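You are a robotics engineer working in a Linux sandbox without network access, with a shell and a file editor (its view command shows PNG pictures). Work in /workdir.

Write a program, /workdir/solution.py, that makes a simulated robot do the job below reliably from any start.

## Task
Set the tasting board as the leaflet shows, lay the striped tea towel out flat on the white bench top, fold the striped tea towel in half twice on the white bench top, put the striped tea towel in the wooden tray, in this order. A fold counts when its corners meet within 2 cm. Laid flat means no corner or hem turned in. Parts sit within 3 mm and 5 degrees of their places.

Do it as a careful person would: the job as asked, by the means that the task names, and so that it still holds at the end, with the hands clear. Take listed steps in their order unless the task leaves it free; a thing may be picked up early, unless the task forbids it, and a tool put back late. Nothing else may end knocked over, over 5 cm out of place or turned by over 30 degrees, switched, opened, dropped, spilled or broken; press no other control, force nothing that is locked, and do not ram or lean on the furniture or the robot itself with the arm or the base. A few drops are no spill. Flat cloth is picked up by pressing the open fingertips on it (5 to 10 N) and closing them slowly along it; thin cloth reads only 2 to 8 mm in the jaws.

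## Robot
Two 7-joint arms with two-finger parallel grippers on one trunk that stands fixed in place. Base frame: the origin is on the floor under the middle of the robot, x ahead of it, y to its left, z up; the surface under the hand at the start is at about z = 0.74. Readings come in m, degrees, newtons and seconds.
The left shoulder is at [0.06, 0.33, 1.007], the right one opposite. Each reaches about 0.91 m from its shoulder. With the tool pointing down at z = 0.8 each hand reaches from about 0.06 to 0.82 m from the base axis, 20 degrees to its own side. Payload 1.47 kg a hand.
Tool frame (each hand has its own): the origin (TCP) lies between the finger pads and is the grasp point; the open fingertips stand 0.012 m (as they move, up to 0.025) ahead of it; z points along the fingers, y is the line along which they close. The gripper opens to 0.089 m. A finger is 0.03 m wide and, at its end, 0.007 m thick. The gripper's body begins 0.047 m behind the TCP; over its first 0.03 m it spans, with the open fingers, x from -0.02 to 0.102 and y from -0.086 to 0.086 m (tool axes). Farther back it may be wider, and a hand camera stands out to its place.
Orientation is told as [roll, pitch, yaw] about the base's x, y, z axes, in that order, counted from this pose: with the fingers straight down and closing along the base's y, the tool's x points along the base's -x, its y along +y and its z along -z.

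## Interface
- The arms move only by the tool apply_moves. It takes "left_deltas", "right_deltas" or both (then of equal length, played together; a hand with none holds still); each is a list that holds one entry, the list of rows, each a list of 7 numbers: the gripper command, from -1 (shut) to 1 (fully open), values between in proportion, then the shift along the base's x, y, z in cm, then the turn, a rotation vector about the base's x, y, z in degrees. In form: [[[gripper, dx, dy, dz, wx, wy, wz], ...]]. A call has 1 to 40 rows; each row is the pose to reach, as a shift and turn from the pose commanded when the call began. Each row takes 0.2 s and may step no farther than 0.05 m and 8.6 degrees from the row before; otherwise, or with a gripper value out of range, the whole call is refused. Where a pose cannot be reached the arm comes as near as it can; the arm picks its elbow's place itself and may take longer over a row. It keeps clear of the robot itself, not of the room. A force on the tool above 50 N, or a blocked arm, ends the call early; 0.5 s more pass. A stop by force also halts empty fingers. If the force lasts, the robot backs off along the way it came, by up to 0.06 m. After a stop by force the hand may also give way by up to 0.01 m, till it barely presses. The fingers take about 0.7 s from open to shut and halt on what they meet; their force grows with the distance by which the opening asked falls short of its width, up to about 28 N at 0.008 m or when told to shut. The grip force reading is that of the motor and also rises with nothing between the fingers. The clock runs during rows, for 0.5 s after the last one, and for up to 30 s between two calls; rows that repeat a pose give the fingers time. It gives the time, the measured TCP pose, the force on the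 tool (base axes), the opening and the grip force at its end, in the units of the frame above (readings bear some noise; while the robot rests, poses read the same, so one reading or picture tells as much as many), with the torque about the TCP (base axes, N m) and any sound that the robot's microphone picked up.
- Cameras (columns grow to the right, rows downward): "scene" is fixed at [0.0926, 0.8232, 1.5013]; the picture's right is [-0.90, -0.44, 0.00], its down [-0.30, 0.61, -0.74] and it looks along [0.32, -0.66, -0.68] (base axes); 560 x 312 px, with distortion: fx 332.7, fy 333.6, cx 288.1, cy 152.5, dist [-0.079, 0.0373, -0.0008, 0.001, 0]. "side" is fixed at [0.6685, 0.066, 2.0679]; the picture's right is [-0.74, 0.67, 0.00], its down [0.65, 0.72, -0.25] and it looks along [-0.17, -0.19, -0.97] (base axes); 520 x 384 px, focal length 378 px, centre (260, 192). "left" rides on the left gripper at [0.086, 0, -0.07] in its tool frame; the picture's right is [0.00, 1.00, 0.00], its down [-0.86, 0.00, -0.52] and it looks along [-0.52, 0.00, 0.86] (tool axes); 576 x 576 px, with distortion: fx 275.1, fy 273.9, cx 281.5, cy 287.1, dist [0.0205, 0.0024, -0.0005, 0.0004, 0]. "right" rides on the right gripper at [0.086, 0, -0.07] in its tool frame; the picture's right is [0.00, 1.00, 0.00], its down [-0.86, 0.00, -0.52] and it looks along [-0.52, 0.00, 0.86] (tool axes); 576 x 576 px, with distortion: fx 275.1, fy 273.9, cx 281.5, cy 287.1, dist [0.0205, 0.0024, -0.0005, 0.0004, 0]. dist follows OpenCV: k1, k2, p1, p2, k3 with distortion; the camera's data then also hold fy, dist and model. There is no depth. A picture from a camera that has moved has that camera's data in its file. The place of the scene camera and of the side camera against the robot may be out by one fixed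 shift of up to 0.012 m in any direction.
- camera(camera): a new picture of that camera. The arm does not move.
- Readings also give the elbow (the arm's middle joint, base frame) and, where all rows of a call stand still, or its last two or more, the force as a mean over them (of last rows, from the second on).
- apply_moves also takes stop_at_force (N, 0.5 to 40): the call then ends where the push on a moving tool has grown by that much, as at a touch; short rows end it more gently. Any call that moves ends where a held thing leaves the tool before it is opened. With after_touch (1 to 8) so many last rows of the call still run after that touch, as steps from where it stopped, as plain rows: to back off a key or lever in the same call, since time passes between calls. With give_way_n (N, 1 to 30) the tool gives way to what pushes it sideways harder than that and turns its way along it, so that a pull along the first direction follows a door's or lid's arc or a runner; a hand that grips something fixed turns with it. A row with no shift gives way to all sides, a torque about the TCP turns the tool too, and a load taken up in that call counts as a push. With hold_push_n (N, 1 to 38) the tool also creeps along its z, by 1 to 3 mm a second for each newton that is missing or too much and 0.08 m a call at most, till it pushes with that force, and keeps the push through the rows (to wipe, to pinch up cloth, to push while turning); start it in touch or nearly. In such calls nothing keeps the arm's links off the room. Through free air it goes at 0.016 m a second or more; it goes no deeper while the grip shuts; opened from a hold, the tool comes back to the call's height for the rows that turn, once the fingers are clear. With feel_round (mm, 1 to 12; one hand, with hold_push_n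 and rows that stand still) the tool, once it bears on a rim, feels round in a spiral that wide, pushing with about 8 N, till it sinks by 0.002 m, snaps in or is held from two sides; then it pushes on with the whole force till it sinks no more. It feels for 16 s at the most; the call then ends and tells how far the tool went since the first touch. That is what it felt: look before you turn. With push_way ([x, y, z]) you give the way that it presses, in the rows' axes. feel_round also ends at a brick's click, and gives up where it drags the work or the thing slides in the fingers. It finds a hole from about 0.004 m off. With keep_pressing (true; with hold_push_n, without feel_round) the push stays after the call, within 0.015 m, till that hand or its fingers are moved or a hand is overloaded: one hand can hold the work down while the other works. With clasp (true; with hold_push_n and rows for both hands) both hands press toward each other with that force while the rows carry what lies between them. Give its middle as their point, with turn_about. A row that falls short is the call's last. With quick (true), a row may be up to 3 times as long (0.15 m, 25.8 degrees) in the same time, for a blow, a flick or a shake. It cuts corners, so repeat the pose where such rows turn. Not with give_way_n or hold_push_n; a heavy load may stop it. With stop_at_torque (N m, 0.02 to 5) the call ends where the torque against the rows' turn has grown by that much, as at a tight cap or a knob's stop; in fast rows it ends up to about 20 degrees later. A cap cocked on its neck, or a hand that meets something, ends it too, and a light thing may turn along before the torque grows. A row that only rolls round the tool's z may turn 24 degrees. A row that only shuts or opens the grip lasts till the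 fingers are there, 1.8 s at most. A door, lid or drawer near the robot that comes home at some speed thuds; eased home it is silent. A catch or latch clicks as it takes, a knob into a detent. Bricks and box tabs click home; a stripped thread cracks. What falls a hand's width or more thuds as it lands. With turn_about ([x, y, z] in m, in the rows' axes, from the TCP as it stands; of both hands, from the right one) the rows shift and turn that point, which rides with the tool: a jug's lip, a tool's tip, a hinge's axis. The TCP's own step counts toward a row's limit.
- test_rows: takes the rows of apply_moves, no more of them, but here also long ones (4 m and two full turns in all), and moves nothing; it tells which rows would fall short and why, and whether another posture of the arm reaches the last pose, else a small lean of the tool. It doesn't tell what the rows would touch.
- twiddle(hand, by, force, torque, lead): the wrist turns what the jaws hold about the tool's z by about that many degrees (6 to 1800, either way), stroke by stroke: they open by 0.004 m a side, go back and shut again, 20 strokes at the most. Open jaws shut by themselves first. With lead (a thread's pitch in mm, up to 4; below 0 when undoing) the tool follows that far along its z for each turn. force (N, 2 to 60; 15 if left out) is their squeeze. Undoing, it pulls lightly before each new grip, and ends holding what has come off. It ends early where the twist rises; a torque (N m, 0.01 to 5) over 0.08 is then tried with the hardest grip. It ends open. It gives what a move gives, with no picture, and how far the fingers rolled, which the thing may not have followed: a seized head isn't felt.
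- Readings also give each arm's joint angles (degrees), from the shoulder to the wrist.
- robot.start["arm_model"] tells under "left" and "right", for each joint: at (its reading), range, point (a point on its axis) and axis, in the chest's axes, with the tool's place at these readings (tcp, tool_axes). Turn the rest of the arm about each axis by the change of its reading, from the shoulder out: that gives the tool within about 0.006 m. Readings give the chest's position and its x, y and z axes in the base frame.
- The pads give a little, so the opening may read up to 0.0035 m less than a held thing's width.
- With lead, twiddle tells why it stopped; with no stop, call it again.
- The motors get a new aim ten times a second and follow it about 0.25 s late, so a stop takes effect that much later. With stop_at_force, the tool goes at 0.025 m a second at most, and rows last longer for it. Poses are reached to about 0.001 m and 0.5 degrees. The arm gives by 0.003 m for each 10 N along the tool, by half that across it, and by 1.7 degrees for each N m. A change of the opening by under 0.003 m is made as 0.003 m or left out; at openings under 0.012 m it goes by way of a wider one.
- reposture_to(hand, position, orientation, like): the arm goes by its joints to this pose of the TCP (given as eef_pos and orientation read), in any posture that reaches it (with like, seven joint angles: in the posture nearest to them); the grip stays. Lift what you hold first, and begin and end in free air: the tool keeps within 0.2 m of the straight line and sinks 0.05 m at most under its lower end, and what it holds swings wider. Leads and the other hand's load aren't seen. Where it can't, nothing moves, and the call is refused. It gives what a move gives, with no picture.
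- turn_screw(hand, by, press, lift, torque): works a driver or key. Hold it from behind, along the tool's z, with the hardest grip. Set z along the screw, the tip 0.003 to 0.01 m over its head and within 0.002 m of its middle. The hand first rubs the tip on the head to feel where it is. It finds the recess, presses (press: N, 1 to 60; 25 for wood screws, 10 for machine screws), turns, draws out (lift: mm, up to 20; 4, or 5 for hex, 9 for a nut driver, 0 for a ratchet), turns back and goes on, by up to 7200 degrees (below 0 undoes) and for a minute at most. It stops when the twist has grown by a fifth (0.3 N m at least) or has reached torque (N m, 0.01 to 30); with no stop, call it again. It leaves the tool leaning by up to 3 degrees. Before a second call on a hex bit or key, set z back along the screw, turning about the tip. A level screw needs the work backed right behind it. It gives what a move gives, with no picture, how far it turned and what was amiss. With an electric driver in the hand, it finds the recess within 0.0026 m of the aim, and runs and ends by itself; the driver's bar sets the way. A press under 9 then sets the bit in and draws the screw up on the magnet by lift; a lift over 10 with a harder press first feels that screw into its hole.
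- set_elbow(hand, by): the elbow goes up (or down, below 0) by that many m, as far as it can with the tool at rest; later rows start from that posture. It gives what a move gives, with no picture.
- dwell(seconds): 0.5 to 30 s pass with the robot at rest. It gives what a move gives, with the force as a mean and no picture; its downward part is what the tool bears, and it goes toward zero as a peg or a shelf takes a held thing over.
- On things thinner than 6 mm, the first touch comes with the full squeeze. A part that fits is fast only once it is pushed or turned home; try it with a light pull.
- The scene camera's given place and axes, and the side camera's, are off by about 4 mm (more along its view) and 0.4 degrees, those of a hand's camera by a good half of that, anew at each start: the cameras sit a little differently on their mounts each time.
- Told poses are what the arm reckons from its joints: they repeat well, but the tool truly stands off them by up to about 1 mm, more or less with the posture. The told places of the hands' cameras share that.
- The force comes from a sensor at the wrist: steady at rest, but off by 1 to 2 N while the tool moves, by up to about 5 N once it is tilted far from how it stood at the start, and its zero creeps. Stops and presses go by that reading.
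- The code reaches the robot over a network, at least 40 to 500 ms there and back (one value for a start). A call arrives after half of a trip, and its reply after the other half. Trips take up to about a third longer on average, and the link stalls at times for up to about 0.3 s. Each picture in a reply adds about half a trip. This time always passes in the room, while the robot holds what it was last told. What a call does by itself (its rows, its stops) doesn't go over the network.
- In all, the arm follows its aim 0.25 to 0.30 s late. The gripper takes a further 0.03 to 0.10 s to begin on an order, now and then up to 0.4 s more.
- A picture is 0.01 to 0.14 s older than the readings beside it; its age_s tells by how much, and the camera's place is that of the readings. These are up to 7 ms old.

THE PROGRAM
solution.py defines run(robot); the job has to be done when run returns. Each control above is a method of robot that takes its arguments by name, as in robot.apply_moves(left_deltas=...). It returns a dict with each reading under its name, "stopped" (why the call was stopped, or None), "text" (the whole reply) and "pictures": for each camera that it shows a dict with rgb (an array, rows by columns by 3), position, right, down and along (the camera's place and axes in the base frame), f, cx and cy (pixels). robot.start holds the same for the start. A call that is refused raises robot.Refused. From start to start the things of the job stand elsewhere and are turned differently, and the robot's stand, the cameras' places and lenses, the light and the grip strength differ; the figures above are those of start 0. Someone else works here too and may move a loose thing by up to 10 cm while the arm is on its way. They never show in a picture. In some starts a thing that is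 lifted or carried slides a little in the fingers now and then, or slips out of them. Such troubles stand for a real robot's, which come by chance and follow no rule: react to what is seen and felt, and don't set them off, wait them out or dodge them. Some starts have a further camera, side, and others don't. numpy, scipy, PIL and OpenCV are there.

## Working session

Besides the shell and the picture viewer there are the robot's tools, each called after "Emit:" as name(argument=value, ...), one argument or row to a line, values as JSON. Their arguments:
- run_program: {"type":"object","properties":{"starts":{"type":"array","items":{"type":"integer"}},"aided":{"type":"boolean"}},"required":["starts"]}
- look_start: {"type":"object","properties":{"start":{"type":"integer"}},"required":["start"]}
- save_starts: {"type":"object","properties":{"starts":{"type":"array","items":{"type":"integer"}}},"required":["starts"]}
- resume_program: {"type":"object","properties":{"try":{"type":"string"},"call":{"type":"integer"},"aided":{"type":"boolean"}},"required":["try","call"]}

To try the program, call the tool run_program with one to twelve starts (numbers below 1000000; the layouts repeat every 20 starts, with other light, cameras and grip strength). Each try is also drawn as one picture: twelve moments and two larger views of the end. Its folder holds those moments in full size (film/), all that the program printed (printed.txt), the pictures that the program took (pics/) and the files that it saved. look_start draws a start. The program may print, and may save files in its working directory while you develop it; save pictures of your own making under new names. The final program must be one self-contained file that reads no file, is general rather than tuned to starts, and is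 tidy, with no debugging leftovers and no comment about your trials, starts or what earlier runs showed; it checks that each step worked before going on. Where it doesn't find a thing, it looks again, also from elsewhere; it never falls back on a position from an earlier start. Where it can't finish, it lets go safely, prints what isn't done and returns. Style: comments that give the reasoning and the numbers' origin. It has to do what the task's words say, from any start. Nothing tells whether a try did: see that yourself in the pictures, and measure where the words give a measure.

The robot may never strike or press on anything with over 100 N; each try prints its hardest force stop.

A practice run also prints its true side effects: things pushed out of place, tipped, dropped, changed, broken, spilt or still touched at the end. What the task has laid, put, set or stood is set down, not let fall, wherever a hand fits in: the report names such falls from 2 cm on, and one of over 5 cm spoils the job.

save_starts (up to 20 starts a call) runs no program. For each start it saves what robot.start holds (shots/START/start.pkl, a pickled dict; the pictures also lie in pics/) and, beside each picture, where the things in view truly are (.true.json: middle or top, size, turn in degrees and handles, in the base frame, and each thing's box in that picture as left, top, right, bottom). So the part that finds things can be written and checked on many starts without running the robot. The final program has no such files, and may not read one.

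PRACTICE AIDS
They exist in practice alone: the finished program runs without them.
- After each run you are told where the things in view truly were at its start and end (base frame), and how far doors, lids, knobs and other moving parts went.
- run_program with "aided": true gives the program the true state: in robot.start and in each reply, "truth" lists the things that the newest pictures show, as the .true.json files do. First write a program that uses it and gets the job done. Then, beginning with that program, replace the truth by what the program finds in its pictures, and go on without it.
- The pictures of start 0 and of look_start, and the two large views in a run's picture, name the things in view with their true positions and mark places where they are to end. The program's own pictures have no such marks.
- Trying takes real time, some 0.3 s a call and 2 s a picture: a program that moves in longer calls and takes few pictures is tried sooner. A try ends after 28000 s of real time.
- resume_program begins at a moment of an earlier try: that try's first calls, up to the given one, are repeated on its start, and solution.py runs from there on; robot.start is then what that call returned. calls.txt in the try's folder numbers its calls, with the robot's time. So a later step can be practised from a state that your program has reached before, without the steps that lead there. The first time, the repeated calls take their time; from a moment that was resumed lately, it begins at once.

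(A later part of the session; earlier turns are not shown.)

```bash
cd /workdir; grep -n "^  #4[34][0-9]\|^  #45[01]" runs/095_start3/log.txt | cut -c1-420; cat src/10_motion.py
```

```text
493:  #430 894.1s/2051 apply  l n7 [0.5201, -0.1484, 0.7701] [0.1, 0.2, -119.0] F[0.11, -0.94, 0.14] g0.0519/0.0 J[43, 51, 4, 73, -4, 55, 109] r n7 [0.4443, -0.2811, 0.7704] [0.5, -0.1, 60.5] F[0.5, -0.02, 0.58] g0.0516/0.1 J[-29, 9, 35, 145, -11, 27, 134] 
496:  #431 896.3s/2059 apply {'hold_push_n': 15} l n8 [0.5217, -0.1503, 0.7641] [0.2, 0.2, -119.0] F[-1.62, 1.15, 11.3] g0.0531/3.3 J[43, 52, 4, 72, -4, 55, 109] r n8 [0.4461, -0.281, 0.7642] [0.4, -0.2, 60.6] F[-1.51, -1.61, 12.28] g0.0531/4.0 J[-28, 11, 33, 145, -13, 26, 136] 
499:  #432 897.7s/2064 apply {'hold_push_n': 15} l n4 [0.5225, -0.1506, 0.764] [-0.2, 0.1, -118.9] F[-1.77, 1.54, 14.4] g0.0531/3.4 J[43, 53, 4, 71, -4, 55, 109] r n4 [0.4463, -0.2812, 0.7642] [0.6, -0.3, 60.6] F[-1.05, -1.35, 14.19] g0.0531/3.7 J[-28, 11, 33, 145, -12, 26, 135] 
502:  #433 899.1s/2068 apply {'hold_push_n': 15} l n4 [0.5226, -0.1507, 0.764] [-0.2, 0.1, -118.9] F[-1.77, 1.59, 14.93] g0.0536/3.2 J[43, 53, 4, 71, -4, 55, 109] r n4 [0.4476, -0.2817, 0.7637] [1.2, -0.4, 60.6] F[-0.95, -1.33, 14.73] g0.0536/3.9 J[-29, 11, 34, 144, -12, 26, 135] 
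505:  #434 900.5s/2073 apply {'hold_push_n': 15} l n4 [0.5232, -0.1511, 0.7639] [-0.6, 0.0, -118.8] F[-0.89, 0.66, 14.69] g0.0536/4.6 J[43, 53, 4, 70, -3, 56, 109] r n4 [0.4476, -0.2816, 0.7637] [1.2, -0.4, 60.6] F[-0.76, -1.59, 14.92] g0.0536/4.0 J[-29, 11, 34, 144, -12, 26, 135] 
506:  #435 903.5s/2083 apply {'hold_push_n': 15} l n9 [0.5247, -0.1523, 0.7669] [-0.1, -0.1, -119.0] F[1.0, -1.4, 15.2] g0.0307/3.1 J[43, 53, 4, 70, -3, 56, 109] r n9 [0.449, -0.2802, 0.767] [0.8, -0.3, 60.6] F[0.3, -0.7, 15.0] g0.0299/1.9 J[-28, 11, 34, 144, -12, 27, 135] 
507:  #436 916.6s/2132 apply {'hold_push_n': 3} l n11 [0.522, -0.1502, 0.77] [-0.8, 0.0, -119.0] F[0.5, -1.9, 3.0] g0.0081/5.8 J[43, 52, 4, 70, -3, 57, 108] r n11 [0.4443, -0.281, 0.7676] [1.4, -0.2, 60.8] F[-0.5, -0.1, 3.4] g0.0096/26.0 J[-29, 10, 34, 145, -10, 27, 133] 
508:  #437 917.6s/2135 apply  l n2 [0.522, -0.1502, 0.77] [-0.8, 0.0, -119.0] F[0.44, -1.9, 3.11] g0.0081/6.0 J[43, 52, 4, 70, -3, 57, 108] r n2 [0.4443, -0.281, 0.7676] [1.4, -0.2, 60.8] F[-0.31, -0.07, 3.38] g0.0096/26.1 J[-29, 10, 34, 145, -10, 27, 133] 
511:  #438 920.0s/2147 apply  l n9 [0.5199, -0.1473, 0.9325] [-0.7, 0.1, -119.5] F[-0.1, -0.8, -0.3] g0.0043/25.9 J[43, 43, 4, 60, -2, 77, 107] r n9 [0.447, -0.2808, 0.9349] [0.2, 0.1, 60.3] F[0.2, 0.0, 0.6] g0.0096/25.8 J[-27, -15, 33, 135, 10, 57, 118] 
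513:  #439 camera left
514:  #440 923.4s/2168 apply  l n10 [0.702, -0.2398, 0.9019] [45.4, -0.8, -120.5] F[-0.1, -0.5, -0.6] g0.0041/25.9 J[45, 64, -5, 49, -11, 22, 113] r n10 [0.6277, -0.3727, 0.904] [-39.9, -0.1, 59.6] F[0.5, -0.6, 0.0] g0.0096/24.8 J[-114, -23, 111, 133, -6, 3, 132] 
515:  #441 924.6s/2172 apply  l n3 [0.702, -0.2395, 0.9018] [45.3, -0.8, -120.5] F[-0.05, -0.63, -0.47] g0.0041/25.5 J[45, 64, -5, 49, -11, 23, 113] r n3 [0.6275, -0.3726, 0.9041] [-39.9, -0.1, 59.6] F[0.49, -0.51, -0.08] g0.0096/25.0 J[-114, -23, 111, 133, -6, 3, 132] 
516:  #442 925.8s/2176 apply  l n3 [0.7019, -0.2394, 0.9052] [45.3, -0.8, -120.5] F[-0.03, -0.53, -0.32] g0.0041/25.5 J[44, 63, -5, 49, -11, 23, 113] r n3 [0.6274, -0.3727, 0.9041] [-39.9, -0.1, 59.6] F[0.51, -0.49, -0.04] g0.0096/24.7 J[-114, -23, 111, 133, -6, 3, 132] 
517:  #443 927.0s/2180 apply  l n3 [0.7018, -0.2393, 0.9038] [45.3, -0.8, -120.5] F[0.06, -0.63, -0.42] g0.0041/25.9 J[45, 63, -5, 49, -11, 23, 113] r n3 [0.6274, -0.3727, 0.9041] [-39.9, -0.1, 59.6] F[0.51, -0.47, -0.04] g0.0096/24.9 J[-114, -23, 111, 133, -6, 3, 132] 
518:  #444 932.4s/2205 apply  l n20 [0.4774, -0.1089, 0.7727] [39.6, 0.2, -120.0] F[0.0, -0.9, 0.2] g0.0041/25.4 J[80, 40, -34, 125, -11, -17, 131] r n20 [0.4024, -0.2424, 0.7733] [-39.9, -0.1, 59.6] F[0.4, 0.5, 0.5] g0.0096/25.0 J[-65, -39, 120, 163, 52, -8, 128] 
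519:  #445 933.6s/2210 apply  l n2 [0.4775, -0.1089, 0.7726] [39.6, 0.2, -120.0] F[-0.17, -0.69, -0.13] g0.02/0.0 J[80, 40, -34, 125, -11, -17, 131] r n2 [0.4025, -0.2424, 0.7733] [-39.9, -0.1, 59.6] F[0.38, 0.31, 0.46] g0.0197/0.1 J[-65, -39, 120, 163, 52, -8, 128] 
520:  #446 935.5s/2216 apply  l n7 [0.4509, -0.0937, 0.793] [39.6, 0.2, -120.0] F[-0.3, -0.4, -0.1] g0.02/0.1 J[87, 35, -40, 133, -9, -17, 130] r n7 [0.3869, -0.2341, 0.785] [-39.7, 0.0, 59.7] F[-0.1, -0.4, 0.3] g0.0197/0.1 J[-49, -52, 113, 161, 78, 8, 112] right hand out of reach, approached as far as the arm can: row 3 (row 3: the arm would meet the robot's body; short by 0.014 m and 0.0 degrees) 
522:  #447 936.3s/2218 apply  r n3 [0.3869, -0.234, 0.7848] [-39.7, 0.0, 59.7] F[0.1, -0.3, 0.2] g0.0197/0.0 J[-49, -52, 113, 161, 78, 8, 112] right hand out of reach, approached as far as the arm can: row 1 (row 1: the arm would meet the robot's body; short by 0.021 m and 0.0 degrees) 
523:  #448 937.1s/2219 apply  r n25 [0.3869, -0.234, 0.7848] [-39.7, 0.0, 59.7] F[0.1, -0.1, 0.6] g0.0197/0.0 J[-49, -52, 113, 161, 78, 8, 112] right hand out of reach, approached as far as the arm can: row 1 (row 1: the arm would meet the robot's body; short by 0.022 m and 0.0 degrees) 
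524:  #449 camera right
525:  #450 938.6s/2221 apply  r n3 [0.3872, -0.2337, 0.7849] [-39.7, 0.0, 59.7] F[0.0, 0.1, 0.6] g0.0887/0.1 J[-49, -52, 113, 161, 78, 8, 112] right hand out of reach, approached as far as the arm can: row 1 (row 1: the arm would meet the robot's body; short by 0.021 m and 0.0 degrees) 
526:  #451 939.4s/2223 apply  r n14 [0.3872, -0.2337, 0.7848] [-39.7, 0.0, 59.7] F[-0.1, 0.2, 0.6] g0.0887/0.1 J[-49, -52, 113, 161, 78, 8, 112] right hand out of reach, approached as far as the arm can: row 1 (row 1: the arm would meet the robot's body; short by 0.021 m and 0.0 degrees) 
"""Sets the tasting board, lays the tea towel out, folds it twice and puts it in the tray.

Everything is found with the two hand cameras. Each step is looked at or felt afterwards, and is
done again if it has not worked. Lengths are in metres, angles in degrees, forces in newtons.
"""
from collections import namedtuple

import numpy as np
import cv2
from scipy.optimize import least_squares
from scipy.spatial.transform import Rotation

HANDS = ("left", "right")
SHOULDER = {"left": np.array([0.06, 0.33]), "right": np.array([0.06, -0.33])}
TOOL_DOWN = np.diag([-1.0, 1.0, -1.0])   # tool axes (columns) at orientation 0, 0, 0
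FULL_GAP = 0.089
NEAREST, FARTHEST = 0.14, 0.618          # stretch() with the elbow well inside its limits
AROUND = np.array([(np.cos(a), np.sin(a)) for a in np.radians(range(0, 360, 5))])


class Failed(Exception):
    """A step that could not be done, even after its retries."""


def unit(v):
    v = np.asarray(v, float)
    return v / max(np.linalg.norm(v), 1e-9)


def heading(v):
    return np.degrees(np.arctan2(v[1], v[0]))


def direction(degrees):
    return np.array([np.cos(np.radians(degrees)), np.sin(np.radians(degrees))])


def left_of(v):
    return np.array([-v[1], v[0]])


def wrap(degrees):
    return (degrees + 180.0) % 360.0 - 180.0


def dist(a, b):
    return float(np.linalg.norm(np.asarray(a, float) - b))


class Pose:
    """A hand's place, yaw, lean and opening.

    The yaw is not wrapped, so that it also says which way round the wrist turns. The lean is
    a level vector: the way in which the fingertips swing out of the vertical, in degrees.
    """

    def __init__(self, xy, z, yaw, lean=(0.0, 0.0), gap=FULL_GAP):
        self.xy = np.array(xy[:2], float)
        self.z, self.yaw, self.gap = float(z), float(yaw), float(gap)
        self.lean = np.array(lean, float)

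    def but(self, **changes):
        fields = dict(xy=self.xy, z=self.z, yaw=self.yaw, lean=self.lean, gap=self.gap)
        return Pose(**{**fields, **changes})

    def toward(self, other, t):
        return Pose(*(a + t * (b - a) for a, b in zip(self._fields(), other._fields())))

    def _fields(self):
        return self.xy, self.z, self.yaw, self.lean, self.gap

    @property
    def pos(self):
        return np.array([*self.xy, self.z])

    @property
    def rot(self):
        tilt = Rotation.from_rotvec([self.lean[1], -self.lean[0], 0.0], degrees=True)
        return tilt * Rotation.from_euler("z", self.yaw, degrees=True)

    @property
    def axes(self):
        return self.rot.as_matrix() @ TOOL_DOWN


def mid_yaw(hand, xy):
    """The yaw at which the last joint is mid-range: the camera side faces away from the shoulder."""
    return 180.0 + heading(np.asarray(xy[:2]) - SHOULDER[hand])


def wind(hand, xy, yaw):
    """The same yaw, wound so that the last joint has it within its range."""
    return mid_yaw(hand, xy) + wrap(yaw - mid_yaw(hand, xy))


def hand_balls(hand, pose):
    """Balls (x, y, z, radius) that cover a hand, its wrist and the near part of its forearm."""
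    jaw = pose.gap / 2
    # In tool axes, from the gripper's data and from side views of one hand by the other.
    balls = [(0.093, 0, -0.085, 0.022), (0.06, 0, -0.11, 0.014),      # camera and stalk
             (-0.04, 0, -0.105, 0.026),                               # box on the back
             (0, 0, -0.18, 0.045), (0, 0, -0.25, 0.055)]              # wrist
    for side in (1, -1):
        balls += [(0, side * (jaw + 0.005), 0.003, 0.018), (0, side * (jaw + 0.012), -0.035, 0.02),
                  (0, side * (jaw + 0.027), -0.07, 0.018),            # finger and knuckle
                  (0, side * 0.028, -0.076, 0.03), (0, side * 0.018, -0.13, 0.04)]   # body
    balls = np.array(balls)
    balls[:, :3] = pose.pos + balls[:, :3] @ pose.axes.T
    # The forearm comes from the shoulder's side and passes the wrist on its right.
    back = np.append(unit(SHOULDER[hand] - balls[4, :2]), 0.0)
    right, up = np.append(left_of(back), 0.0), np.array([0.0, 0.0, 1.0])
    arm = [balls[4, :3] + b * back + r * right + u * up
           for b, r, u in ((0.076, 0, 0), (0.076, 0.05, 0), (0.16, 0.04, 0.04), (0.24, 0, 0.07))]
    return np.vstack([balls, np.column_stack([arm, np.full(len(arm), 0.052)])])


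def room_between(left, right):
    """The narrowest gap between the two hands at these poses."""
    a, b = hand_balls("left", left), hand_balls("right", right)
    return (np.linalg.norm(a[:, None, :3] - b[:, :3], axis=2) - a[:, None, 3] - b[:, 3]).min()


def stretch(hand, pose):
    """How far the wrist's bend is from the shoulder; 0.645 m at most for a straight arm."""
    wrist = pose.pos - 0.247 * pose.axes[:, 2]
    return np.linalg.norm(wrist - np.append(SHOULDER[hand], 1.007)) - 0.076


def hand_points(pose):
    """Points on those parts of a hand that come nearest to things on the bench."""
    jaw, tip = pose.gap / 2, fingertip(pose.gap)
    finger = ((0.0, tip), (0.007, tip), (0.012, 0.0), (0.02, -0.02), (0.03, -0.035), (0.042, -0.047))
    points = [(x, side * (jaw + out), z) for out, z in finger
              for x in (-0.015, 0.0, 0.015) for side in (1, -1)]
    points += [(x, y, -0.06) for x in (-0.03, 0.03, 0.06, 0.085, 0.11) for y in (-0.025, 0.0, 0.025)]
    points += [(x, y, z) for x, y in 0.065 * AROUND[::6] for z in (-0.085, -0.2)]
    return pose.pos + np.array(points) @ pose.axes.T


def fingertip(gap):
    """How far the fingertips stand ahead of the TCP: 12 mm when open, 25 mm when near shut."""
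    return np.interp(gap, (0.03, 0.05, 0.07, FULL_GAP), (0.025, 0.024, 0.02, 0.012))


def in_reach(hand, pose, way=None):
    """The pose, leaned as little as will bring its wrist within the arm's range."""
    outward = unit(pose.xy - SHOULDER[hand])
    way = outward if way is None else np.asarray(way, float)
    if stretch(hand, pose) < NEAREST:
        way = -outward
    for degrees in range(0, 71, 2):
        leaned = pose.but(lean=pose.lean + degrees * way)
        if NEAREST <= stretch(hand, leaned) <= FARTHEST:
            break
    return leaned


class Arms:
    """Absolute moves on top of the robot's relative rows."""

    def __init__(self, robot):
        self.robot = robot
        self.reply = robot.start
        self.mount = {h: np.zeros(6) for h in HANDS}
        self.pose = {h: self.measured(h) for h in HANDS}

    def measured(self, hand):
        pos = self.reply[hand + "_eef_pos"]
        rot = Rotation.from_euler("xyz", self.reply[hand + "_orientation"], degrees=True)
        fingers = rot.apply([0.0, 0.0, -1.0])
        lean = unit(fingers[:2]) * np.degrees(np.arccos(np.clip(-fingers[2], -1, 1)))
        yaw = (Pose(pos, 0, 0, lean).rot.inv() * rot).as_euler("xyz", degrees=True)[2]
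        # The last joint's reading tells the winding; the two arms count it in mirrored senses.
        joint = self.reply[hand + "_joint angles"][6] * (1 if hand == "left" else -1)
        near = mid_yaw(hand, pos) + joint
        return Pose(pos, pos[2], near + wrap(yaw - near), lean, self.gap(hand))

    def gap(self, hand):
        return self.reply[hand + "_finger_gap"]

    def force(self, hand):
        return np.array(self.reply.get(hand + "_mean force") or self.reply[hand + "_force"])

    def wrench(self, hand):
        """The force on the hand, and the torque about the middle between its fingertips."""
        force, tips = self.force(hand), fingertip(self.gap(hand)) * self.pose[hand].axes[:, 2]
        return np.array([force, self.reply[hand + "_ft_torque"] - np.cross(tips, force)])

    def _rows(self, paths):
        args = {}
        for hand, path in paths.items():
            start, rows, last = self.pose[hand], [], np.zeros(3)
            for pose in path:
                turn = (pose.rot * start.rot.inv()).as_rotvec(degrees=True)
                other = turn - 360.0 * unit(turn)   # the same turn, told the long way round
                last = turn if dist(turn, last) <= dist(other, last) else other
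                grip = np.clip(2 * pose.gap / FULL_GAP - 1, -1, 1)
                rows.append([float(v) for v in (grip, *(100 * (pose.pos - start.pos)), *last)])
            args[hand + "_deltas"] = [rows]
        return args

    def play(self, paths, **options):
        """Plays one pose a row for each hand. True if every hand got to its last pose."""
        count = len(next(iter(paths.values())))
        for first in range(0, count, 40):
            part = {h: p[first:first + 40] for h, p in paths.items()}
            try:
                self.reply = self.robot.apply_moves(**self._rows(part), **options)
            except self.robot.Refused as refusal:
                raise Failed(f"the robot refused a move ({refusal})") from refusal
            arrived = self.reply["stopped"] is None
            for hand, path in part.items():
                want, got = path[-1], self.measured(hand)
                # The hand trails its aim by up to 3 mm as a call ends; more means that the
                # robot has dropped the aim, and its rows then count from where the hand is.
                off = (dist(want.pos, got.pos) > 0.005
                       or (want.rot * got.rot.inv()).magnitude() > np.radians(3))
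                if off or self.reply["stopped"] or "hold_push_n" in options:
                    want = got.but(gap=want.gap)
                self.pose[hand] = want
                arrived = arrived and not off
            if not arrived:
                return False
        return True

    def trace(self, ways, step=0.04, turn=8.0, rest=0):
        """Rows through each hand's waypoints, the hands in step, easing in and out."""
        ways = {h: [self.pose[h]] + (w if isinstance(w, list) else [w]) for h, w in ways.items()}
        legs = len(next(iter(ways.values()))) - 1
        cost = [max(max(dist(w[i].pos, w[i + 1].pos) / step,
                        (abs(w[i].yaw - w[i + 1].yaw) + dist(w[i].lean, w[i + 1].lean)) / turn,
                        1e-3) for w in ways.values()) for i in range(legs)]
        marks = np.concatenate([[0.0], np.cumsum(cost)])
        count = int(np.ceil(marks[-1])) + (1 if marks[-1] > 0.5 else 0)
        speed = np.ones(count)
        speed[[0, -1]] = 0.5
        stations = np.interp(np.cumsum(speed) / speed.sum() * marks[-1], marks, range(legs + 1))
        paths = {}
        for hand, w in ways.items():
            legs_at = np.minimum(stations.astype(int), legs - 1)
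            path = [w[i].toward(w[i + 1], s - i).but(gap=w[i + 1].gap)
                    for i, s in zip(legs_at, stations)]
            paths[hand] = path + [path[-1]] * rest
        return paths

    def move(self, ways, step=0.045, turn=8.0, rest=0, **options):
        """Follows the waypoints, unless that would bring the two hands together."""
        paths = self.trace(ways, step, turn, rest)
        count = len(next(iter(paths.values())))
        poses = {h: paths.get(h, [self.pose[h]] * count) for h in HANDS}
        room = min(map(room_between, poses["left"], poses["right"]))
        if room < min(-0.005, room_between(self.pose["left"], self.pose["right"]) - 0.002):
            raise Failed("the hands would meet")
        return self.play(paths, **options)

    def settle(self, poses):
        """Brings hands in free air to within 0.3 mm of these poses' heights.

        After a press, the robot's aim lies a few millimetres beyond the pose that it told.
        """
        for _ in range(3):
            self.move(poses, rest=2)
            self.pose.update({h: self.pose[h].but(z=self.measured(h).z) for h in poses})
            if all(abs(self.pose[h].z - p.z) < 0.0003 for h, p in poses.items()):
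                break

    def grip(self, gaps):
        """Moves the fingers alone; such a row lasts till they are there."""
        self.play({h: [self.pose[h].but(gap=gap)] * 2 for h, gap in gaps.items()})

    def elbow_is_out(self, hand):
        """With the elbow swung far out, the first joint meets its stop on inward reaches."""
        return abs(self.reply[hand + "_joint angles"][2]) > 40

    def repose(self, hand, joints):
        """Keeps the hand's pose, in the posture nearest to these joint angles."""
        try:
            self.reply = self.robot.reposture_to(hand=hand, position=self.reply[hand + "_eef_pos"],
                                                 orientation=self.reply[hand + "_orientation"], like=joints)
        except self.robot.Refused:
            return   # nothing has moved, and the present posture mostly serves too
        self.pose[hand] = self.measured(hand)

    def picture(self, hand):
        pic = self.robot.camera(camera=hand)["pictures"][hand]
        pic = {**pic, **{k: np.array(pic[k], float) for k in ("position", "right", "down", "along")}}
        return {**remounted(pic, self.mount[hand]), "gap": self.gap(hand)}
```

View /workdir/v/a.jpg

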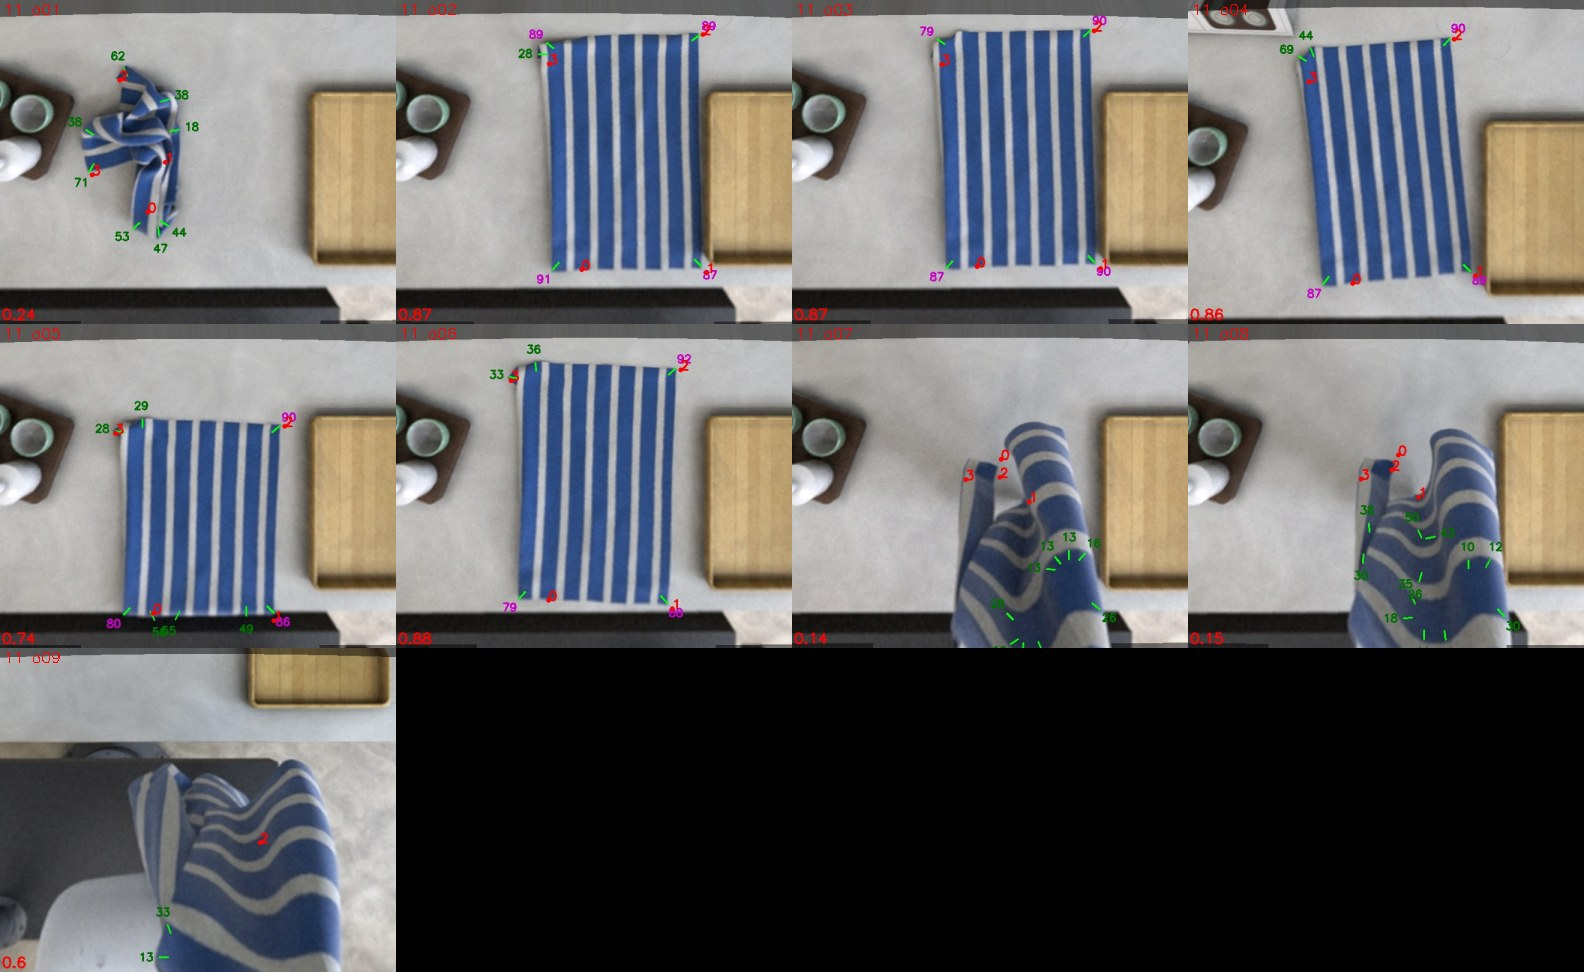

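```bash
cd /workdir; grep -n "LOOK\|SAY\|pinched\|WIPE\|faults" runs/095_start11/log.txt | cut -c1-200 | head -40; grep "^  #17[0-9] \|^  #18[0-9] \|^  #19[0-9] " runs/095_start11/log.txt | cut -c1-330
```

```text
85:SAY The board is set.
94:LOOK 1 call 91 open 0.24 top 0.797 d[88 165 157 112 225 124] z[1 1 1 1] area 0.02356 
100:pinched 0.002
108:pinched 0.0023
122:pinched 0.0023
135:LOOK 2 call 128 open 0.87 top 0.757 d[208 261 397 347 441 436] z[1 1 1 1] area 0.09477 
136:faults [ 3.  2.  9.  1.  9.  9. 45.]
142:WIPE True [ 0.5831 -0.1737] [-0.679  -0.7341] 0.06355
146:LOOK 3 call 136 open 0.87 top 0.755 d[206 260 396 342 439 431] z[1 1 1 1] area 0.09532 
147:faults [ 3.  1. 13.  1.  5.  8. 46.]
153:WIPE True [ 0.5873 -0.1748] [-0.6879 -0.7258] 0.07098
159:LOOK 4 call 146 open 0.86 top 0.755 d[205 252 396 344 441 426] z[1 1 1 1] area 0.0954 
160:faults [ 3.  1. 12.  2.  3.  6. 47.]
165:pinched 0.0064 0.0023
177:LOOK 5 call 161 open 0.74 top 0.76 d[201 282 324 307 381 409] z[-59 -77 1 1] area 0.0786 
188:LOOK 6 call 171 open 0.88 top 0.755 d[206 284 398 371 443 466] z[1 1 1 1] area 0.09702 
189:faults [ 3.  1.  9.  2.  3.  4. 44.]
195:WIPE True [ 0.583 -0.134] [-0.7284 -0.6851] 0.06214
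199:LOOK 7 call 179 open 0.14 top 1.147 d[85 57 64 68 30 112] z[84 1 173 380] area 0.01256 
213:SAY Laying out again: the cloth could not be pinched.
220:LOOK 8 call 198 open 0.15 top 1.146 d[78 53 64 74 27 101] z[87 1 170 379] area 0.01706 
234:SAY Laying out again: the cloth could not be pinched.
246:LOOK 9 call 222 open 0.6 top 0.033 d[125 281 346 345 426 355] z[-739 -739 -739 -736] area 0.0316 NOT WHOLE
247:SAY Laying out again: the hands cannot get at the towel.
258:SAY Laying out again: the towel was not found.
267:SAY Laying out again: the towel was not found.
278:SAY Laying out again: the towel was not found.
287:SAY Laying out again: the towel was not found.
298:SAY Laying out again: the towel was not found.
307:SAY Laying out again: the towel was not found.
318:SAY Laying out again: the towel was not found.
327:SAY Laying out again: the towel was not found.
338:SAY Laying out again: the towel was not found.
349:SAY Laying out again: the towel was not found.
358:SAY Laying out again: the towel was not found.
359:SAY Not done: laying out, folding and putting away the towel (the towel does not lie flat).
  #170 376.7s/772 apply  r n10 [0.4555, -0.2172, 1.1378] [0.2, -0.1, -180.0] F[0.19, -0.24, -0.19] g0.0888/0.1 J[10, -11, 4, 100, 0, 90, 15] 
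  #171 camera right
  #172 379.9s/776 apply  r n10 [0.6, -0.1813, 0.8974] [-5.8, 20.9, 132.3] F[0.4, -0.1, -1.4] g0.014/0.2 J[13, 13, 7, 116, -29, 40, 87] 
  #173 382.4s/780 apply  r n9 [0.5799, -0.1248, 0.7729] [-5.7, 20.9, 132.3] F[0.4, -0.5, -0.9] g0.014/0.0 J[21, 28, 3, 116, -42, 29, 107] 
  #174 385.0s/788 apply {'hold_push_n': 8} r n10 [0.583, -0.1244, 0.7714] [-6.0, 20.8, 132.3] F[-1.31, 0.38, 6.73] g0.014/0.1 J[21, 29, 3, 115, -42, 29, 107] 
  #175 389.8s/804 apply {'hold_push_n': 8} r n18 [0.6051, -0.1107, 0.7584] [-1.8, 21.0, 132.9] F[-1.4, -0.4, 4.7] g0.0644/1.2 J[22, 36, 4, 105, -38, 36, 104] 
  #176 391.3s/809 apply  r n4 [0.6038, -0.1108, 0.8055] [-1.7, 21.0, 133.0] F[0.7, -0.4, -1.0] g0.0628/0.0 J[21, 30, 6, 106, -35, 41, 100] 
  #177 392.5s/814 apply  r n3 [0.6046, -0.1113, 0.8667] [-1.7, 21.0, 132.9] F[0.4, -0.6, -1.2] g0.0624/0.0 J[21, 24, 7, 105, -31, 47, 95] 
  #178 395.6s/825 apply  r n12 [0.4551, -0.2171, 1.1371] [0.1, 0.1, -179.9] F[0.02, -0.25, -0.75] g0.0904/0.1 J[9, -11, 5, 101, 1, 90, 14] 
  #179 camera right
  #180 397.5s/832 apply  r n3 [0.4657, -0.2867, 1.1361] [0.1, 0.1, -179.9] F[0.0, 0.0, -0.8] g0.0904/0.1 J[5, -12, 0, 102, 0, 90, 6] 
  #181 399.9s/842 apply  r n9 [0.3588, -0.6008, 1.0167] [0.0, -0.1, 160.3] F[0.3, -0.7, -0.6] g0.0904/0.0 J[-12, -16, -26, 123, -7, 71, -16] 
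  #182 405.4s/860 apply  l n22 [0.1929, -0.2662, 0.9081] [1.1, -12.9, -114.0] F[0.0, 0.1, -0.2] g0.0484/0.0 J[-52, -45, 110, 96, 57, 65, 108] left hand out of reach, approached as far as the arm can: row 20 (row 20: the arm would meet the other arm; short by 0.011 m and 1.0 degrees) 
  #183 409.6s/873 apply  l n11 [0.2157, -0.3907, 0.7807] [0.2, -13.8, -109.8] F[0.2, -0.1, 0.0] g0.0484/0.1 J[-86, -64, 146, 58, 45, 56, 126] 
  #184 413.8s/887 apply {'hold_push_n': 7} l n12 [0.2134, -0.3959, 0.767] [0.4, -13.9, -109.9] F[-0.4, 4.0, 6.1] g0.0/21.5 J[-87, -66, 148, 56, 43, 54, 127] 
  #185 414.8s/891 apply  l n1 [0.2147, -0.3903, 0.7762] [-0.2, -13.8, -109.6] F[0.2, 0.3, -0.1] g0.0/21.8 J[-87, -64, 148, 58, 44, 55, 126] 
  #186 416.3s/896 apply  l n2 [0.2143, -0.3905, 0.7765] [-0.2, -13.9, -109.7] F[-0.44, 0.27, 0.02] g0.056/0.1 J[-87, -64, 148, 58, 44, 55, 126] 
  #187 425.4s/924 apply {'hold_push_n': 7} l n12 [0.2146, -0.3948, 0.7672] [0.1, -14.2, -109.7] F[2.0, 0.3, 6.6] g0.0/0.1 J[-87, -66, 148, 57, 44, 54, 126] 
  #188 426.2s/927 apply  l n1 [0.2128, -0.3896, 0.7748] [-0.6, -14.0, -109.6] F[0.0, 0.3, -0.5] g0.0/0.2 J[-88, -63, 151, 59, 41, 54, 127] 
  #189 427.7s/931 apply  l n2 [0.2128, -0.3892, 0.7761] [-0.3, -13.8, -109.6] F[0.21, 0.09, -0.16] g0.064/0.0 J[-88, -63, 151, 59, 40, 54, 127] 
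  #190 432.1s/942 apply {'hold_push_n': 7} l n12 [0.2139, -0.3924, 0.7668] [-0.3, -13.5, -109.5] F[1.9, 3.1, 7.7] g0.0/21.3 J[-89, -65, 151, 57, 41, 54, 128] 
  #191 433.0s/944 apply  l n1 [0.2136, -0.3907, 0.7762] [0.0, -14.0, -109.7] F[-0.1, 0.2, -0.4] g0.0/21.5 J[-88, -63, 150, 59, 41, 54, 127] 
  #192 434.6s/948 apply  l n2 [0.2131, -0.3913, 0.7768] [0.0, -14.1, -109.7] F[-0.04, 0.17, -0.13] g0.072/0.1 J[-88, -63, 150, 59, 41, 54, 127] 
  #193 436.1s/953 apply  l n4 [0.2133, -0.3908, 0.8699] [0.9, -15.8, -109.8] F[0.4, -0.3, 0.0] g0.072/0.1 J[-87, -54, 148, 60, 38, 59, 129] 
  #194 437.4s/957 apply  l n4 [0.1982, -0.369, 0.9011] [0.9, -15.9, -109.8] F[0.0, 0.1, -0.2] g0.072/0.1 J[-83, -46, 148, 70, 36, 58, 129] left hand out of reach, approached as far as the arm can: row 2 (row 2: the arm would meet the other arm; short by 0.013 m and 0.0 degrees) 
  #195 442.5s/975 apply  l n22 [0.3294, 0.5495, 1.0188] [0.4, -0.1, -159.8] F[-0.2, 0.3, -0.2] g0.0888/0.1 J[-118, 82, 129, 125, -57, 115, 38] 
  #196 446.2s/989 repos {'hand': 'left', 'position': [0.3294, 0.5495, 1.0188], 'orientation': [0.4, -0.1, -159.8], 'like': [-40, -15, 0, 125, 0, 72, 0]} l n0 [0.3289, 0.5491, 1.0186] [0.5, -0.1, -159.9] F[0.0, 0.5, -0.2] g0.0888/0.0 J[-27, -25, -10, 132, -4, 73, -15] 
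  #197 449.6s/1001 apply  r n13 [0.4546, -0.2174, 1.1363] [0.2, -0.1, 179.8] F[0.43, -0.3, -0.64] g0.0904/0.0 J[7, -11, 7, 101, 1, 90, 14] 
  #198 camera right
  #199 451.7s/1008 apply  r n3 [0.4668, -0.2865, 1.1364] [0.0, 0.0, 179.9] F[0.4, -0.4, -0.7] g0.0904/0.0 J[3, -11, 2, 101, 0, 90, 5] 
```

```bash
cd /workdir; cat src/50_towel_see.py; sed -n 1,131p src/20_camera.py | grep -n "def \|class "
```

```text
# ---------------------------------------------------------------------------- seeing the towel

# The towel, measured lying flat: the stripes run along its length; each edge band is blue.
TOWEL_LENGTH, TOWEL_WIDTH = 0.395, 0.294
STRIPE_PERIOD, WHITE_STRIPE, EDGE_BANDS = 0.038, 0.0125, (0.026, 0.016)


def is_blue(colour):
    """Lit folds still have twice as much blue as red; the bluest shadows have 1.3 times."""
    return (colour[..., 2] > 1.6 * colour[..., 0]) & (colour[..., 2] > 0.25)


def stripe_edge(plan, xy, way):
    """The place, moved along this way onto the edge of a stripe if one is within 6 mm."""
    steps = np.arange(-0.006, 0.0061, 0.001)
    spots = xy + np.outer(steps, way)[:, None] + np.outer(np.arange(-0.01, 0.011, 0.002), left_of(way))
    change = np.diff(is_blue(plan.sample(plan.colour, spots)).mean(1))
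    return xy + way * (change @ (steps[1:] - 0.0005) / change.sum() if abs(change.sum()) > 0.7 else 0.0)


class Tip:
    """A point that sticks out of the towel's outline.

    match is near 1 where the stripes round it are those of a corner lying open; side and
    hem are then the ways in which the long edge and the short one run from it.
    """

    def __init__(self, xy, inward, match, side=None, hem=None):
        self.xy, self.inward, self.match, self.side, self.hem = xy, inward, match, side, hem
        self.is_open = match > 0.75

    def ends_hem_at(self, xy, least):
        """Whether this corner's short hem runs to that place, and is at least so long."""
        return least < dist(self.xy, xy) < 0.31 and self.hem @ unit(xy - self.xy) > 0.9


class TowelView:
    """The towel's blue stripes and outline in a plan of the bench."""

    def __init__(self, plan):
        self.plan = plan
        blue = plan.opened(is_blue(plan.colour) & plan.seen, 0.003)
        blobs = plan.outlines(plan.closed(blue, 0.031))   # bridges the white stripes
        self.found = bool(blobs) and area_of(blobs[0]) > 0.002
        if self.found:
            self.outline = blobs[0]
            self.mask = plan.filled(self.outline)
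            self.blue = blue & self.mask
            self.area = area_of(self.outline)
            self.centre = plan.xy[self.mask].mean(0)
            self.whole = plan.shows_all(self.outline)

    def rectangle(self):
        """The rectangle that most of the outline lies on; its yaw is that of its shorter side."""
        def block(p):
            return Block(p[:2], BENCH_Z, p[2:4], np.degrees(p[4]))

        first = Block.round_outline(self.outline, BENCH_Z)
        fit = least_squares(lambda p: block(p).beside(self.outline) / 0.0015,
                            [*first.xy, *(first.size - 0.002), np.radians(first.yaw)],
                            x_scale=0.002, loss="cauchy")
        return block(fit.x)

    def quadrangle(self):
        """Where lines along the four sides meet: near right, far right, far left, near left."""
        shape = self.rectangle()
        corners = np.array(sorted(shape.corners, key=lambda c: heading(c - shape.xy)))
        sides = []
        for start, end in zip(corners, np.roll(corners, -1, 0)):
            way = unit(end - start)
            along, aside = ((self.outline - start) @ np.column_stack([way, left_of(way)])).T
            near = (abs(aside) < 0.015) & (along > 0.02) & (along < dist(start, end) - 0.02)
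            # White stripes end at a hem unseen, which dents it: the outer part is what counts.
            fit = np.zeros(2)
            for _ in range(2):
                if near.any() and np.ptp(along[near]) > 0.08:
                    fit = np.polyfit(along[near], aside[near], 1)
                near &= aside < np.polyval(fit, along) + 0.0005
            normal = left_of(way) - fit[0] * way
            sides.append((normal, normal @ start + fit[1]))
        return np.array([np.linalg.solve([a[0], b[0]], [a[1], b[1]])
                         for a, b in zip(sides[-1:] + sides, sides)])

    @property
    def is_spread(self):
        """Whether the towel lies mostly open, with its length along x."""
        return self.area > 0.8 * TOWEL_LENGTH * TOWEL_WIDTH and abs(self.rectangle().axes[1, 0]) > 0.85

    def drawn_in(self):
        """How far the corners of the spread towel fall short, then its sides, then its size."""
        corners = self.quadrangle()
        ends = np.roll(corners, -1, 0)
        sides = self.gap_to(np.linspace(corners, ends, 9)[1:-1].reshape(-1, 2))
        size = np.linalg.norm(ends - corners, axis=1).reshape(2, 2).mean(0)
        return np.array([*self.gap_to(corners), sides.max(), *((TOWEL_LENGTH, TOWEL_WIDTH) - size)])

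    def gap_to(self, places):
        """How far each place is from the outline."""
        return np.linalg.norm(self.outline - np.asarray(places)[:, None], axis=2).min(1)

    def tips(self):
        """The outline's convex points, each tried against the pattern of a corner."""
        line, reach = self.outline, int(0.024 / self.plan.cell)
        chord = (np.roll(line, reach, 0) + np.roll(line, -reach, 0)) / 2
        jut = np.linalg.norm(chord - line, axis=1) * self.plan.sample(self.mask, chord)
        tips = []
        for i in np.argsort(-jut):
            if jut[i] < 0.0075:
                break
            if all(dist(line[i], t.xy) > 0.022 for t in tips):
                tips.append(self._as_corner(line[i], unit(chord[i] - line[i])))
        return tips

    def _as_corner(self, xy, inward):
        # A patch of 45 by 62 mm from the corner on takes in the edge band, the first white
        # stripe and part of the next blue one; a 10 mm margin round it has to be bare bench.
        u, v = (a.ravel() for a in np.meshgrid(np.arange(-0.0085, 0.045, 0.003),
                                               np.arange(-0.0085, 0.062, 0.003)))
        shifts = np.stack(np.meshgrid(*[np.arange(-0.004, 0.0041, 0.002)] * 2), -1).reshape(-1, 2)
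        best = Tip(xy, inward, 0.0)
        for band in EDGE_BANDS:
            inside = (u > 0) & (v > 0)
            stripe = inside & ((v < band) | ((v - band) % STRIPE_PERIOD > WHITE_STRIPE))
            parts = (stripe, inside & ~stripe, (u < 0) & (v > 0), v < 0)
            for side in (1, -1):
                for turn in np.arange(-28.0, 29.0, 4.0):
                    along = direction(heading(inward) - 45 * side + turn)
                    across = side * left_of(along)
                    patch = np.outer(u, along) + np.outer(v, across)
                    right = self.plan.sample(self.blue, xy + shifts[:, None] + patch) == stripe
                    score = np.prod([right[:, part].mean(1) for part in parts], axis=0)
                    k = np.argmax(score)
                    if score[k] > best.match:
                        best = Tip(xy + shifts[k], unit(along + across), score[k], along, across)
        return best if best.match > 0.5 else Tip(xy, inward, best.match)
5:def project(pic, points):
20:def camera_axes(pic):
24:def remounted(pic, mount):
31:def fit_mount(views, z):
36:    def places(mount):
43:    def disagreement(mount):
53:def unobstructed(pic, uv):
63:class Plan:
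70:    def __init__(self, pic, z, centre=None, reach=0.45, cell=0.001):
83:    def sample(self, image, xy):
89:    def disc(self, diameter):
93:    def closed(self, mask, diameter):
96:    def opened(self, mask, diameter):
99:    def outlines(self, mask):
105:    def filled(self, outline):
110:    def shows_all(self, outline):
117:def balanced(pic):
130:def area_of(outline):
```

```bash
cd /workdir; for r in runs/095_start* runs/086_start*; do n=$(grep -n "^off\|^ *off" $r/log.txt | tail -1 | cut -d: -f1); [ -n "$n" ] && { echo -n "$(basename $r) "; sed -n "$((n-1))p" $r/log.txt | sed 's/.* r n/r n/' | cut -c1-200; }; done; grep -h "would meet\|out of reach" runs/095_start*/log.txt | sed 's/.*hand out of reach//' | sed 's/[0-9.]\+/N/g' | sort | uniq -c
```

```text
      2 , approached as far as the arm can: row N (row N: the arm would meet the other arm; short by N m and N degrees) 
     12 , approached as far as the arm can: row N (row N: the arm would meet the robot's body; short by N m and N degrees) 
```

```bash
cd /workdir; cat dev/draw.py | head -120; cat dev/r22.py; cat dev/d.sh
```

```text
def draw_view(V,tips=(),C=None,extra=(),txt=''):
    P=V.plan; o=np.clip(P.colour*190,0,255).astype(np.uint8)[...,::-1].copy(); o[~P.seen]//=2
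    o=np.ascontiguousarray(o[::-1,::-1]); H,W=o.shape[:2]
    px=lambda q:(int(W-1-(q[1]-P.low[1])/P.cell),int(H-1-(q[0]-P.low[0])/P.cell))
    for t in tips:
        cv2.line(o,px(t.xy),px(t.xy+0.015*t.inward),(0,255,0),2); cv2.putText(o,f'{100*t.match:.0f}',px(t.xy-0.022*t.inward+[-.006,.012]),0,0.6,(0,110,0) if not t.is_open else (200,0,200),2)
    if C is not None:
        for k,c in enumerate(C): cv2.circle(o,px(c),4,(0,0,255),-1); cv2.putText(o,str(k),px(c),0,0.7,(0,0,255),2)
    for q in extra: cv2.circle(o,px(q),10,(255,255,255),2)
    o=o[130:-130,70:-70].copy(); cv2.putText(o,txt,(3,o.shape[0]-8),0,0.8,(0,0,255),2)
    return o
def tw(W):
    t=truth({'truth':W.arms.robot.truth},'striped tea towel'); return t[0] if t else None
def tsum(W):
    t=tw(W)
    if not t: return ''
    C=np.array(t['own_corners']); S=[dist(C[i,:2],C[j,:2]) for i,j in ((0,1),(2,3),(1,2),(3,0),(0,2),(1,3))]
    return f"open {t['lies_open']} top {t['top_z']} d{[int(round(1e3*x)) for x in S]} z{[int(round(1e3*z-740)) for z in C[:,2]]}".replace(', ',' ')
_K=[0]
def dlook(W,V):
    if not V.found: return log("LOOK nothing")
    _K[0]+=1; t=tw(W)
    cv2.imwrite(f'o{_K[0]:02d}.jpg',draw_view(V,V.tips() if V.found and V.area<0.1 else (),t and t['own_corners'],txt=str(t and t['lies_open'])))
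    log('LOOK',_K[0],'call',W.arms.robot.n,tsum(W),'area',V.area,'' if V.whole else 'NOT WHOLE')
def dwhich(W,*spots):
    t=tw(W)
    if t:
        C=np.array(t['own_corners'])[:,:2]
        log('   is',*[f'c{np.argmin(np.linalg.norm(C-s,axis=1))}@{1e3*np.linalg.norm(C-s,axis=1).min():.0f}' for s in spots])
def dcorners(W,corners):
    t=tw(W)
    if t:
        C=np.array(t['own_corners'])[:,:2]
        log('   corner errors',*[tuple(int(round(1e3*v)) for v in c-C[np.argmin(np.linalg.norm(C-c,axis=1))]) for c in corners])
def dhang(W):
    t=tw(W)
    if t:
        C=np.array(t['own_corners']); m=C.mean(0)
        log('   corners',np.round(m,3),*[str(tuple(int(round(1e3*v)) for v in c-m)).replace(' ','') for c in C])
def save_bench(B):
    _pickle.dump((B.tray.__dict__,B.board.__dict__,B.edge,[b.__dict__ for b in B.leaflet],[(p.kind.name,p.xy,p.foot_z) for p in B.parts],B.arms.mount),open('bench.pkl','wb'))
def load_bench(B,data):
    import base64
    tray,board,B.edge,leaf,parts,B.arms.mount=_pickle.loads(base64.b64decode(data))
    blk=lambda d:Block(d['xy'],d['top'],d['size'],d['yaw'],d['radius'])
    B.tray,B.board,B.leaflet=blk(tray),blk(board),[blk(d) for d in leaf]
    B.parts=[Part({k.name:k for k in (CUP,LID,BOWL)}[n],xy,z) for n,xy,z in parts]
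PAR={}
def snap(A,name,hs=('right',)):
    for h in hs:
        p=A.picture(h); cv2.imwrite(f'z{name}{h[0]}.jpg',p['rgb'][200:480,130:440,::-1])
def report(W,v,name):
    t=tw(W); C=np.array(t['own_corners']) if t else np.zeros((4,3))
    D=lambda i,j:int(round(1e3*dist(C[i],C[j])))
    log('RES',name,'pairs',D(0,3),D(1,2),'all',max(D(i,j) for i in range(4) for j in range(4)),'fit',np.round(1e3*v.rectangle().size),'box',np.round(1e3*Block.round_outline(v.outline,0).size)); dhang(W)
def big(A,name,hand='left'):
    p=A.picture(hand); cv2.imwrite(f'z{name}{hand[0]}.jpg',cv2.resize(p['rgb'][270:420,170:400,::-1],None,fx=2,fy=2,interpolation=cv2.INTER_CUBIC))
def frame(W,o,u,v):
    R=np.array([[*u,0],[*v,0],[0,0,1]]).T
    def rel(name):
        t=tw(W)
        if not t: return
        C=np.array(t['own_corners']); c=np.append(C[:,:2].mean(0) if o is None else o,0.74)
        log('LOOK',name,*[str(tuple(int(round(x)) for x in 1e3*(q-c)@R)).replace(' ','') for q in C])
    return rel

def wide(A,name,hand='left'):
    p=A.picture(hand); cv2.imwrite(f'z{name}{hand[0]}.jpg',cv2.resize(p['rgb'][190:420,130:440,::-1],None,fx=1.6,fy=1.6,interpolation=cv2.INTER_CUBIC))
def closeup(W,v,name):
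    c=max(v.rectangle().corners,key=lambda c:c[0]-0.3*c[1]*(name=='c2'))
    W.bench.travel({'right':Pose(c+(-0.03,0),0.83,180)},rest=2); p=W.arms.picture('right'); cv2.imwrite(f'z{name}.jpg',p['rgb'][100:420,130:440,::-1])
def cop(A,h,zero):
    F=A.force(h)-zero[h][0]; T=np.array(A.reply[h+'_ft_torque'])-zero[h][1]+np.cross([0,0,fingertip(A.gap(h))],F)
    c=np.array([-T[1],T[0]])/max(F[2],1); y=left_of(direction(A.pose[h].yaw))
    return F[2],c@y,c@direction(A.pose[h].yaw),y
def two(H,poses):
    A=H.arms; zero={h:(A.force(h),np.array(A.reply[h+'_ft_torque'])) for h in poses}
    def say(n): log('LOOK',n,*[f"{h[0]} g{A.gap(h)} F{cop(A,h,zero)[0]:.1f} cop {1e3*cop(A,h,zero)[1]:.0f},{1e3*cop(A,h,zero)[2]:.0f} lean {np.round(A.measured(h).lean@cop(A,h,zero)[3],2)} z{A.measured(h).z}" for h in poses])
    log('zero',*[z[1] for z in zero.values()])
    A.play({h:[A.pose[h]]*6 for h in poses},hold_push_n=PAR['push']); say('press')
    for _ in range(PAR['level']):
        rows={}
        for h in poses:
            F,c,_,y=cop(A,h,zero)
            # swinging the fingertips toward the loaded finger lifts that finger
            rows[h]=[A.pose[h].but(lean=A.pose[h].lean+PAR['k']*F*c*y)]*4
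        A.play(rows,hold_push_n=PAR['push']); say('level')
    g=poses['left'].gap
    for i,(end,push) in enumerate(PAR['stages']):
        H.work_fingers(poses,np.linspace(g,end,int(round((g-end)/0.007))+1),push); g=end
        say(f's{i}'); H.rel(f's{i}'); big(A,f'3{i}')
        if PAR['rpics']: big(A,f'3{i}','right')
    A.grip(dict.fromkeys(poses,0.0)); log('pinched',*[A.gap(h) for h in poses])
ClothHands.pinch_two_layers=two
def run(robot):
    S=Spy(robot); A=Arms(S); B=Bench(A); load_bench(B,BENCH_DATA); save_bench(B); A.mount['right']=np.array(MOUNT)
    PAR.update(push=15,level=0,k=2.5,stages=((0.022,15),(0.0,2)),rpics=1); PAR.update(EXP)
    try:
        W=TowelSpreader(B); log('TOWEL call',S.n,EXP)
        F=TowelFolder(W); H=W.hands
        v=W.look(); report(W,v,'f1'); way=F.fold_second(v); v=W.look(); report(W,v,'f2')
    except Exception as e:
        import traceback; log(traceback.format_exc())
#!/bin/bash
cd /workdir; R=$(ls -d runs/* | tail -1); date +%T; grep -vE "^  #|^TOWEL|^zero|^track|^LOOK [0-9]|^   corners|^RES f1" $R/log.txt | cut -c1-200
```

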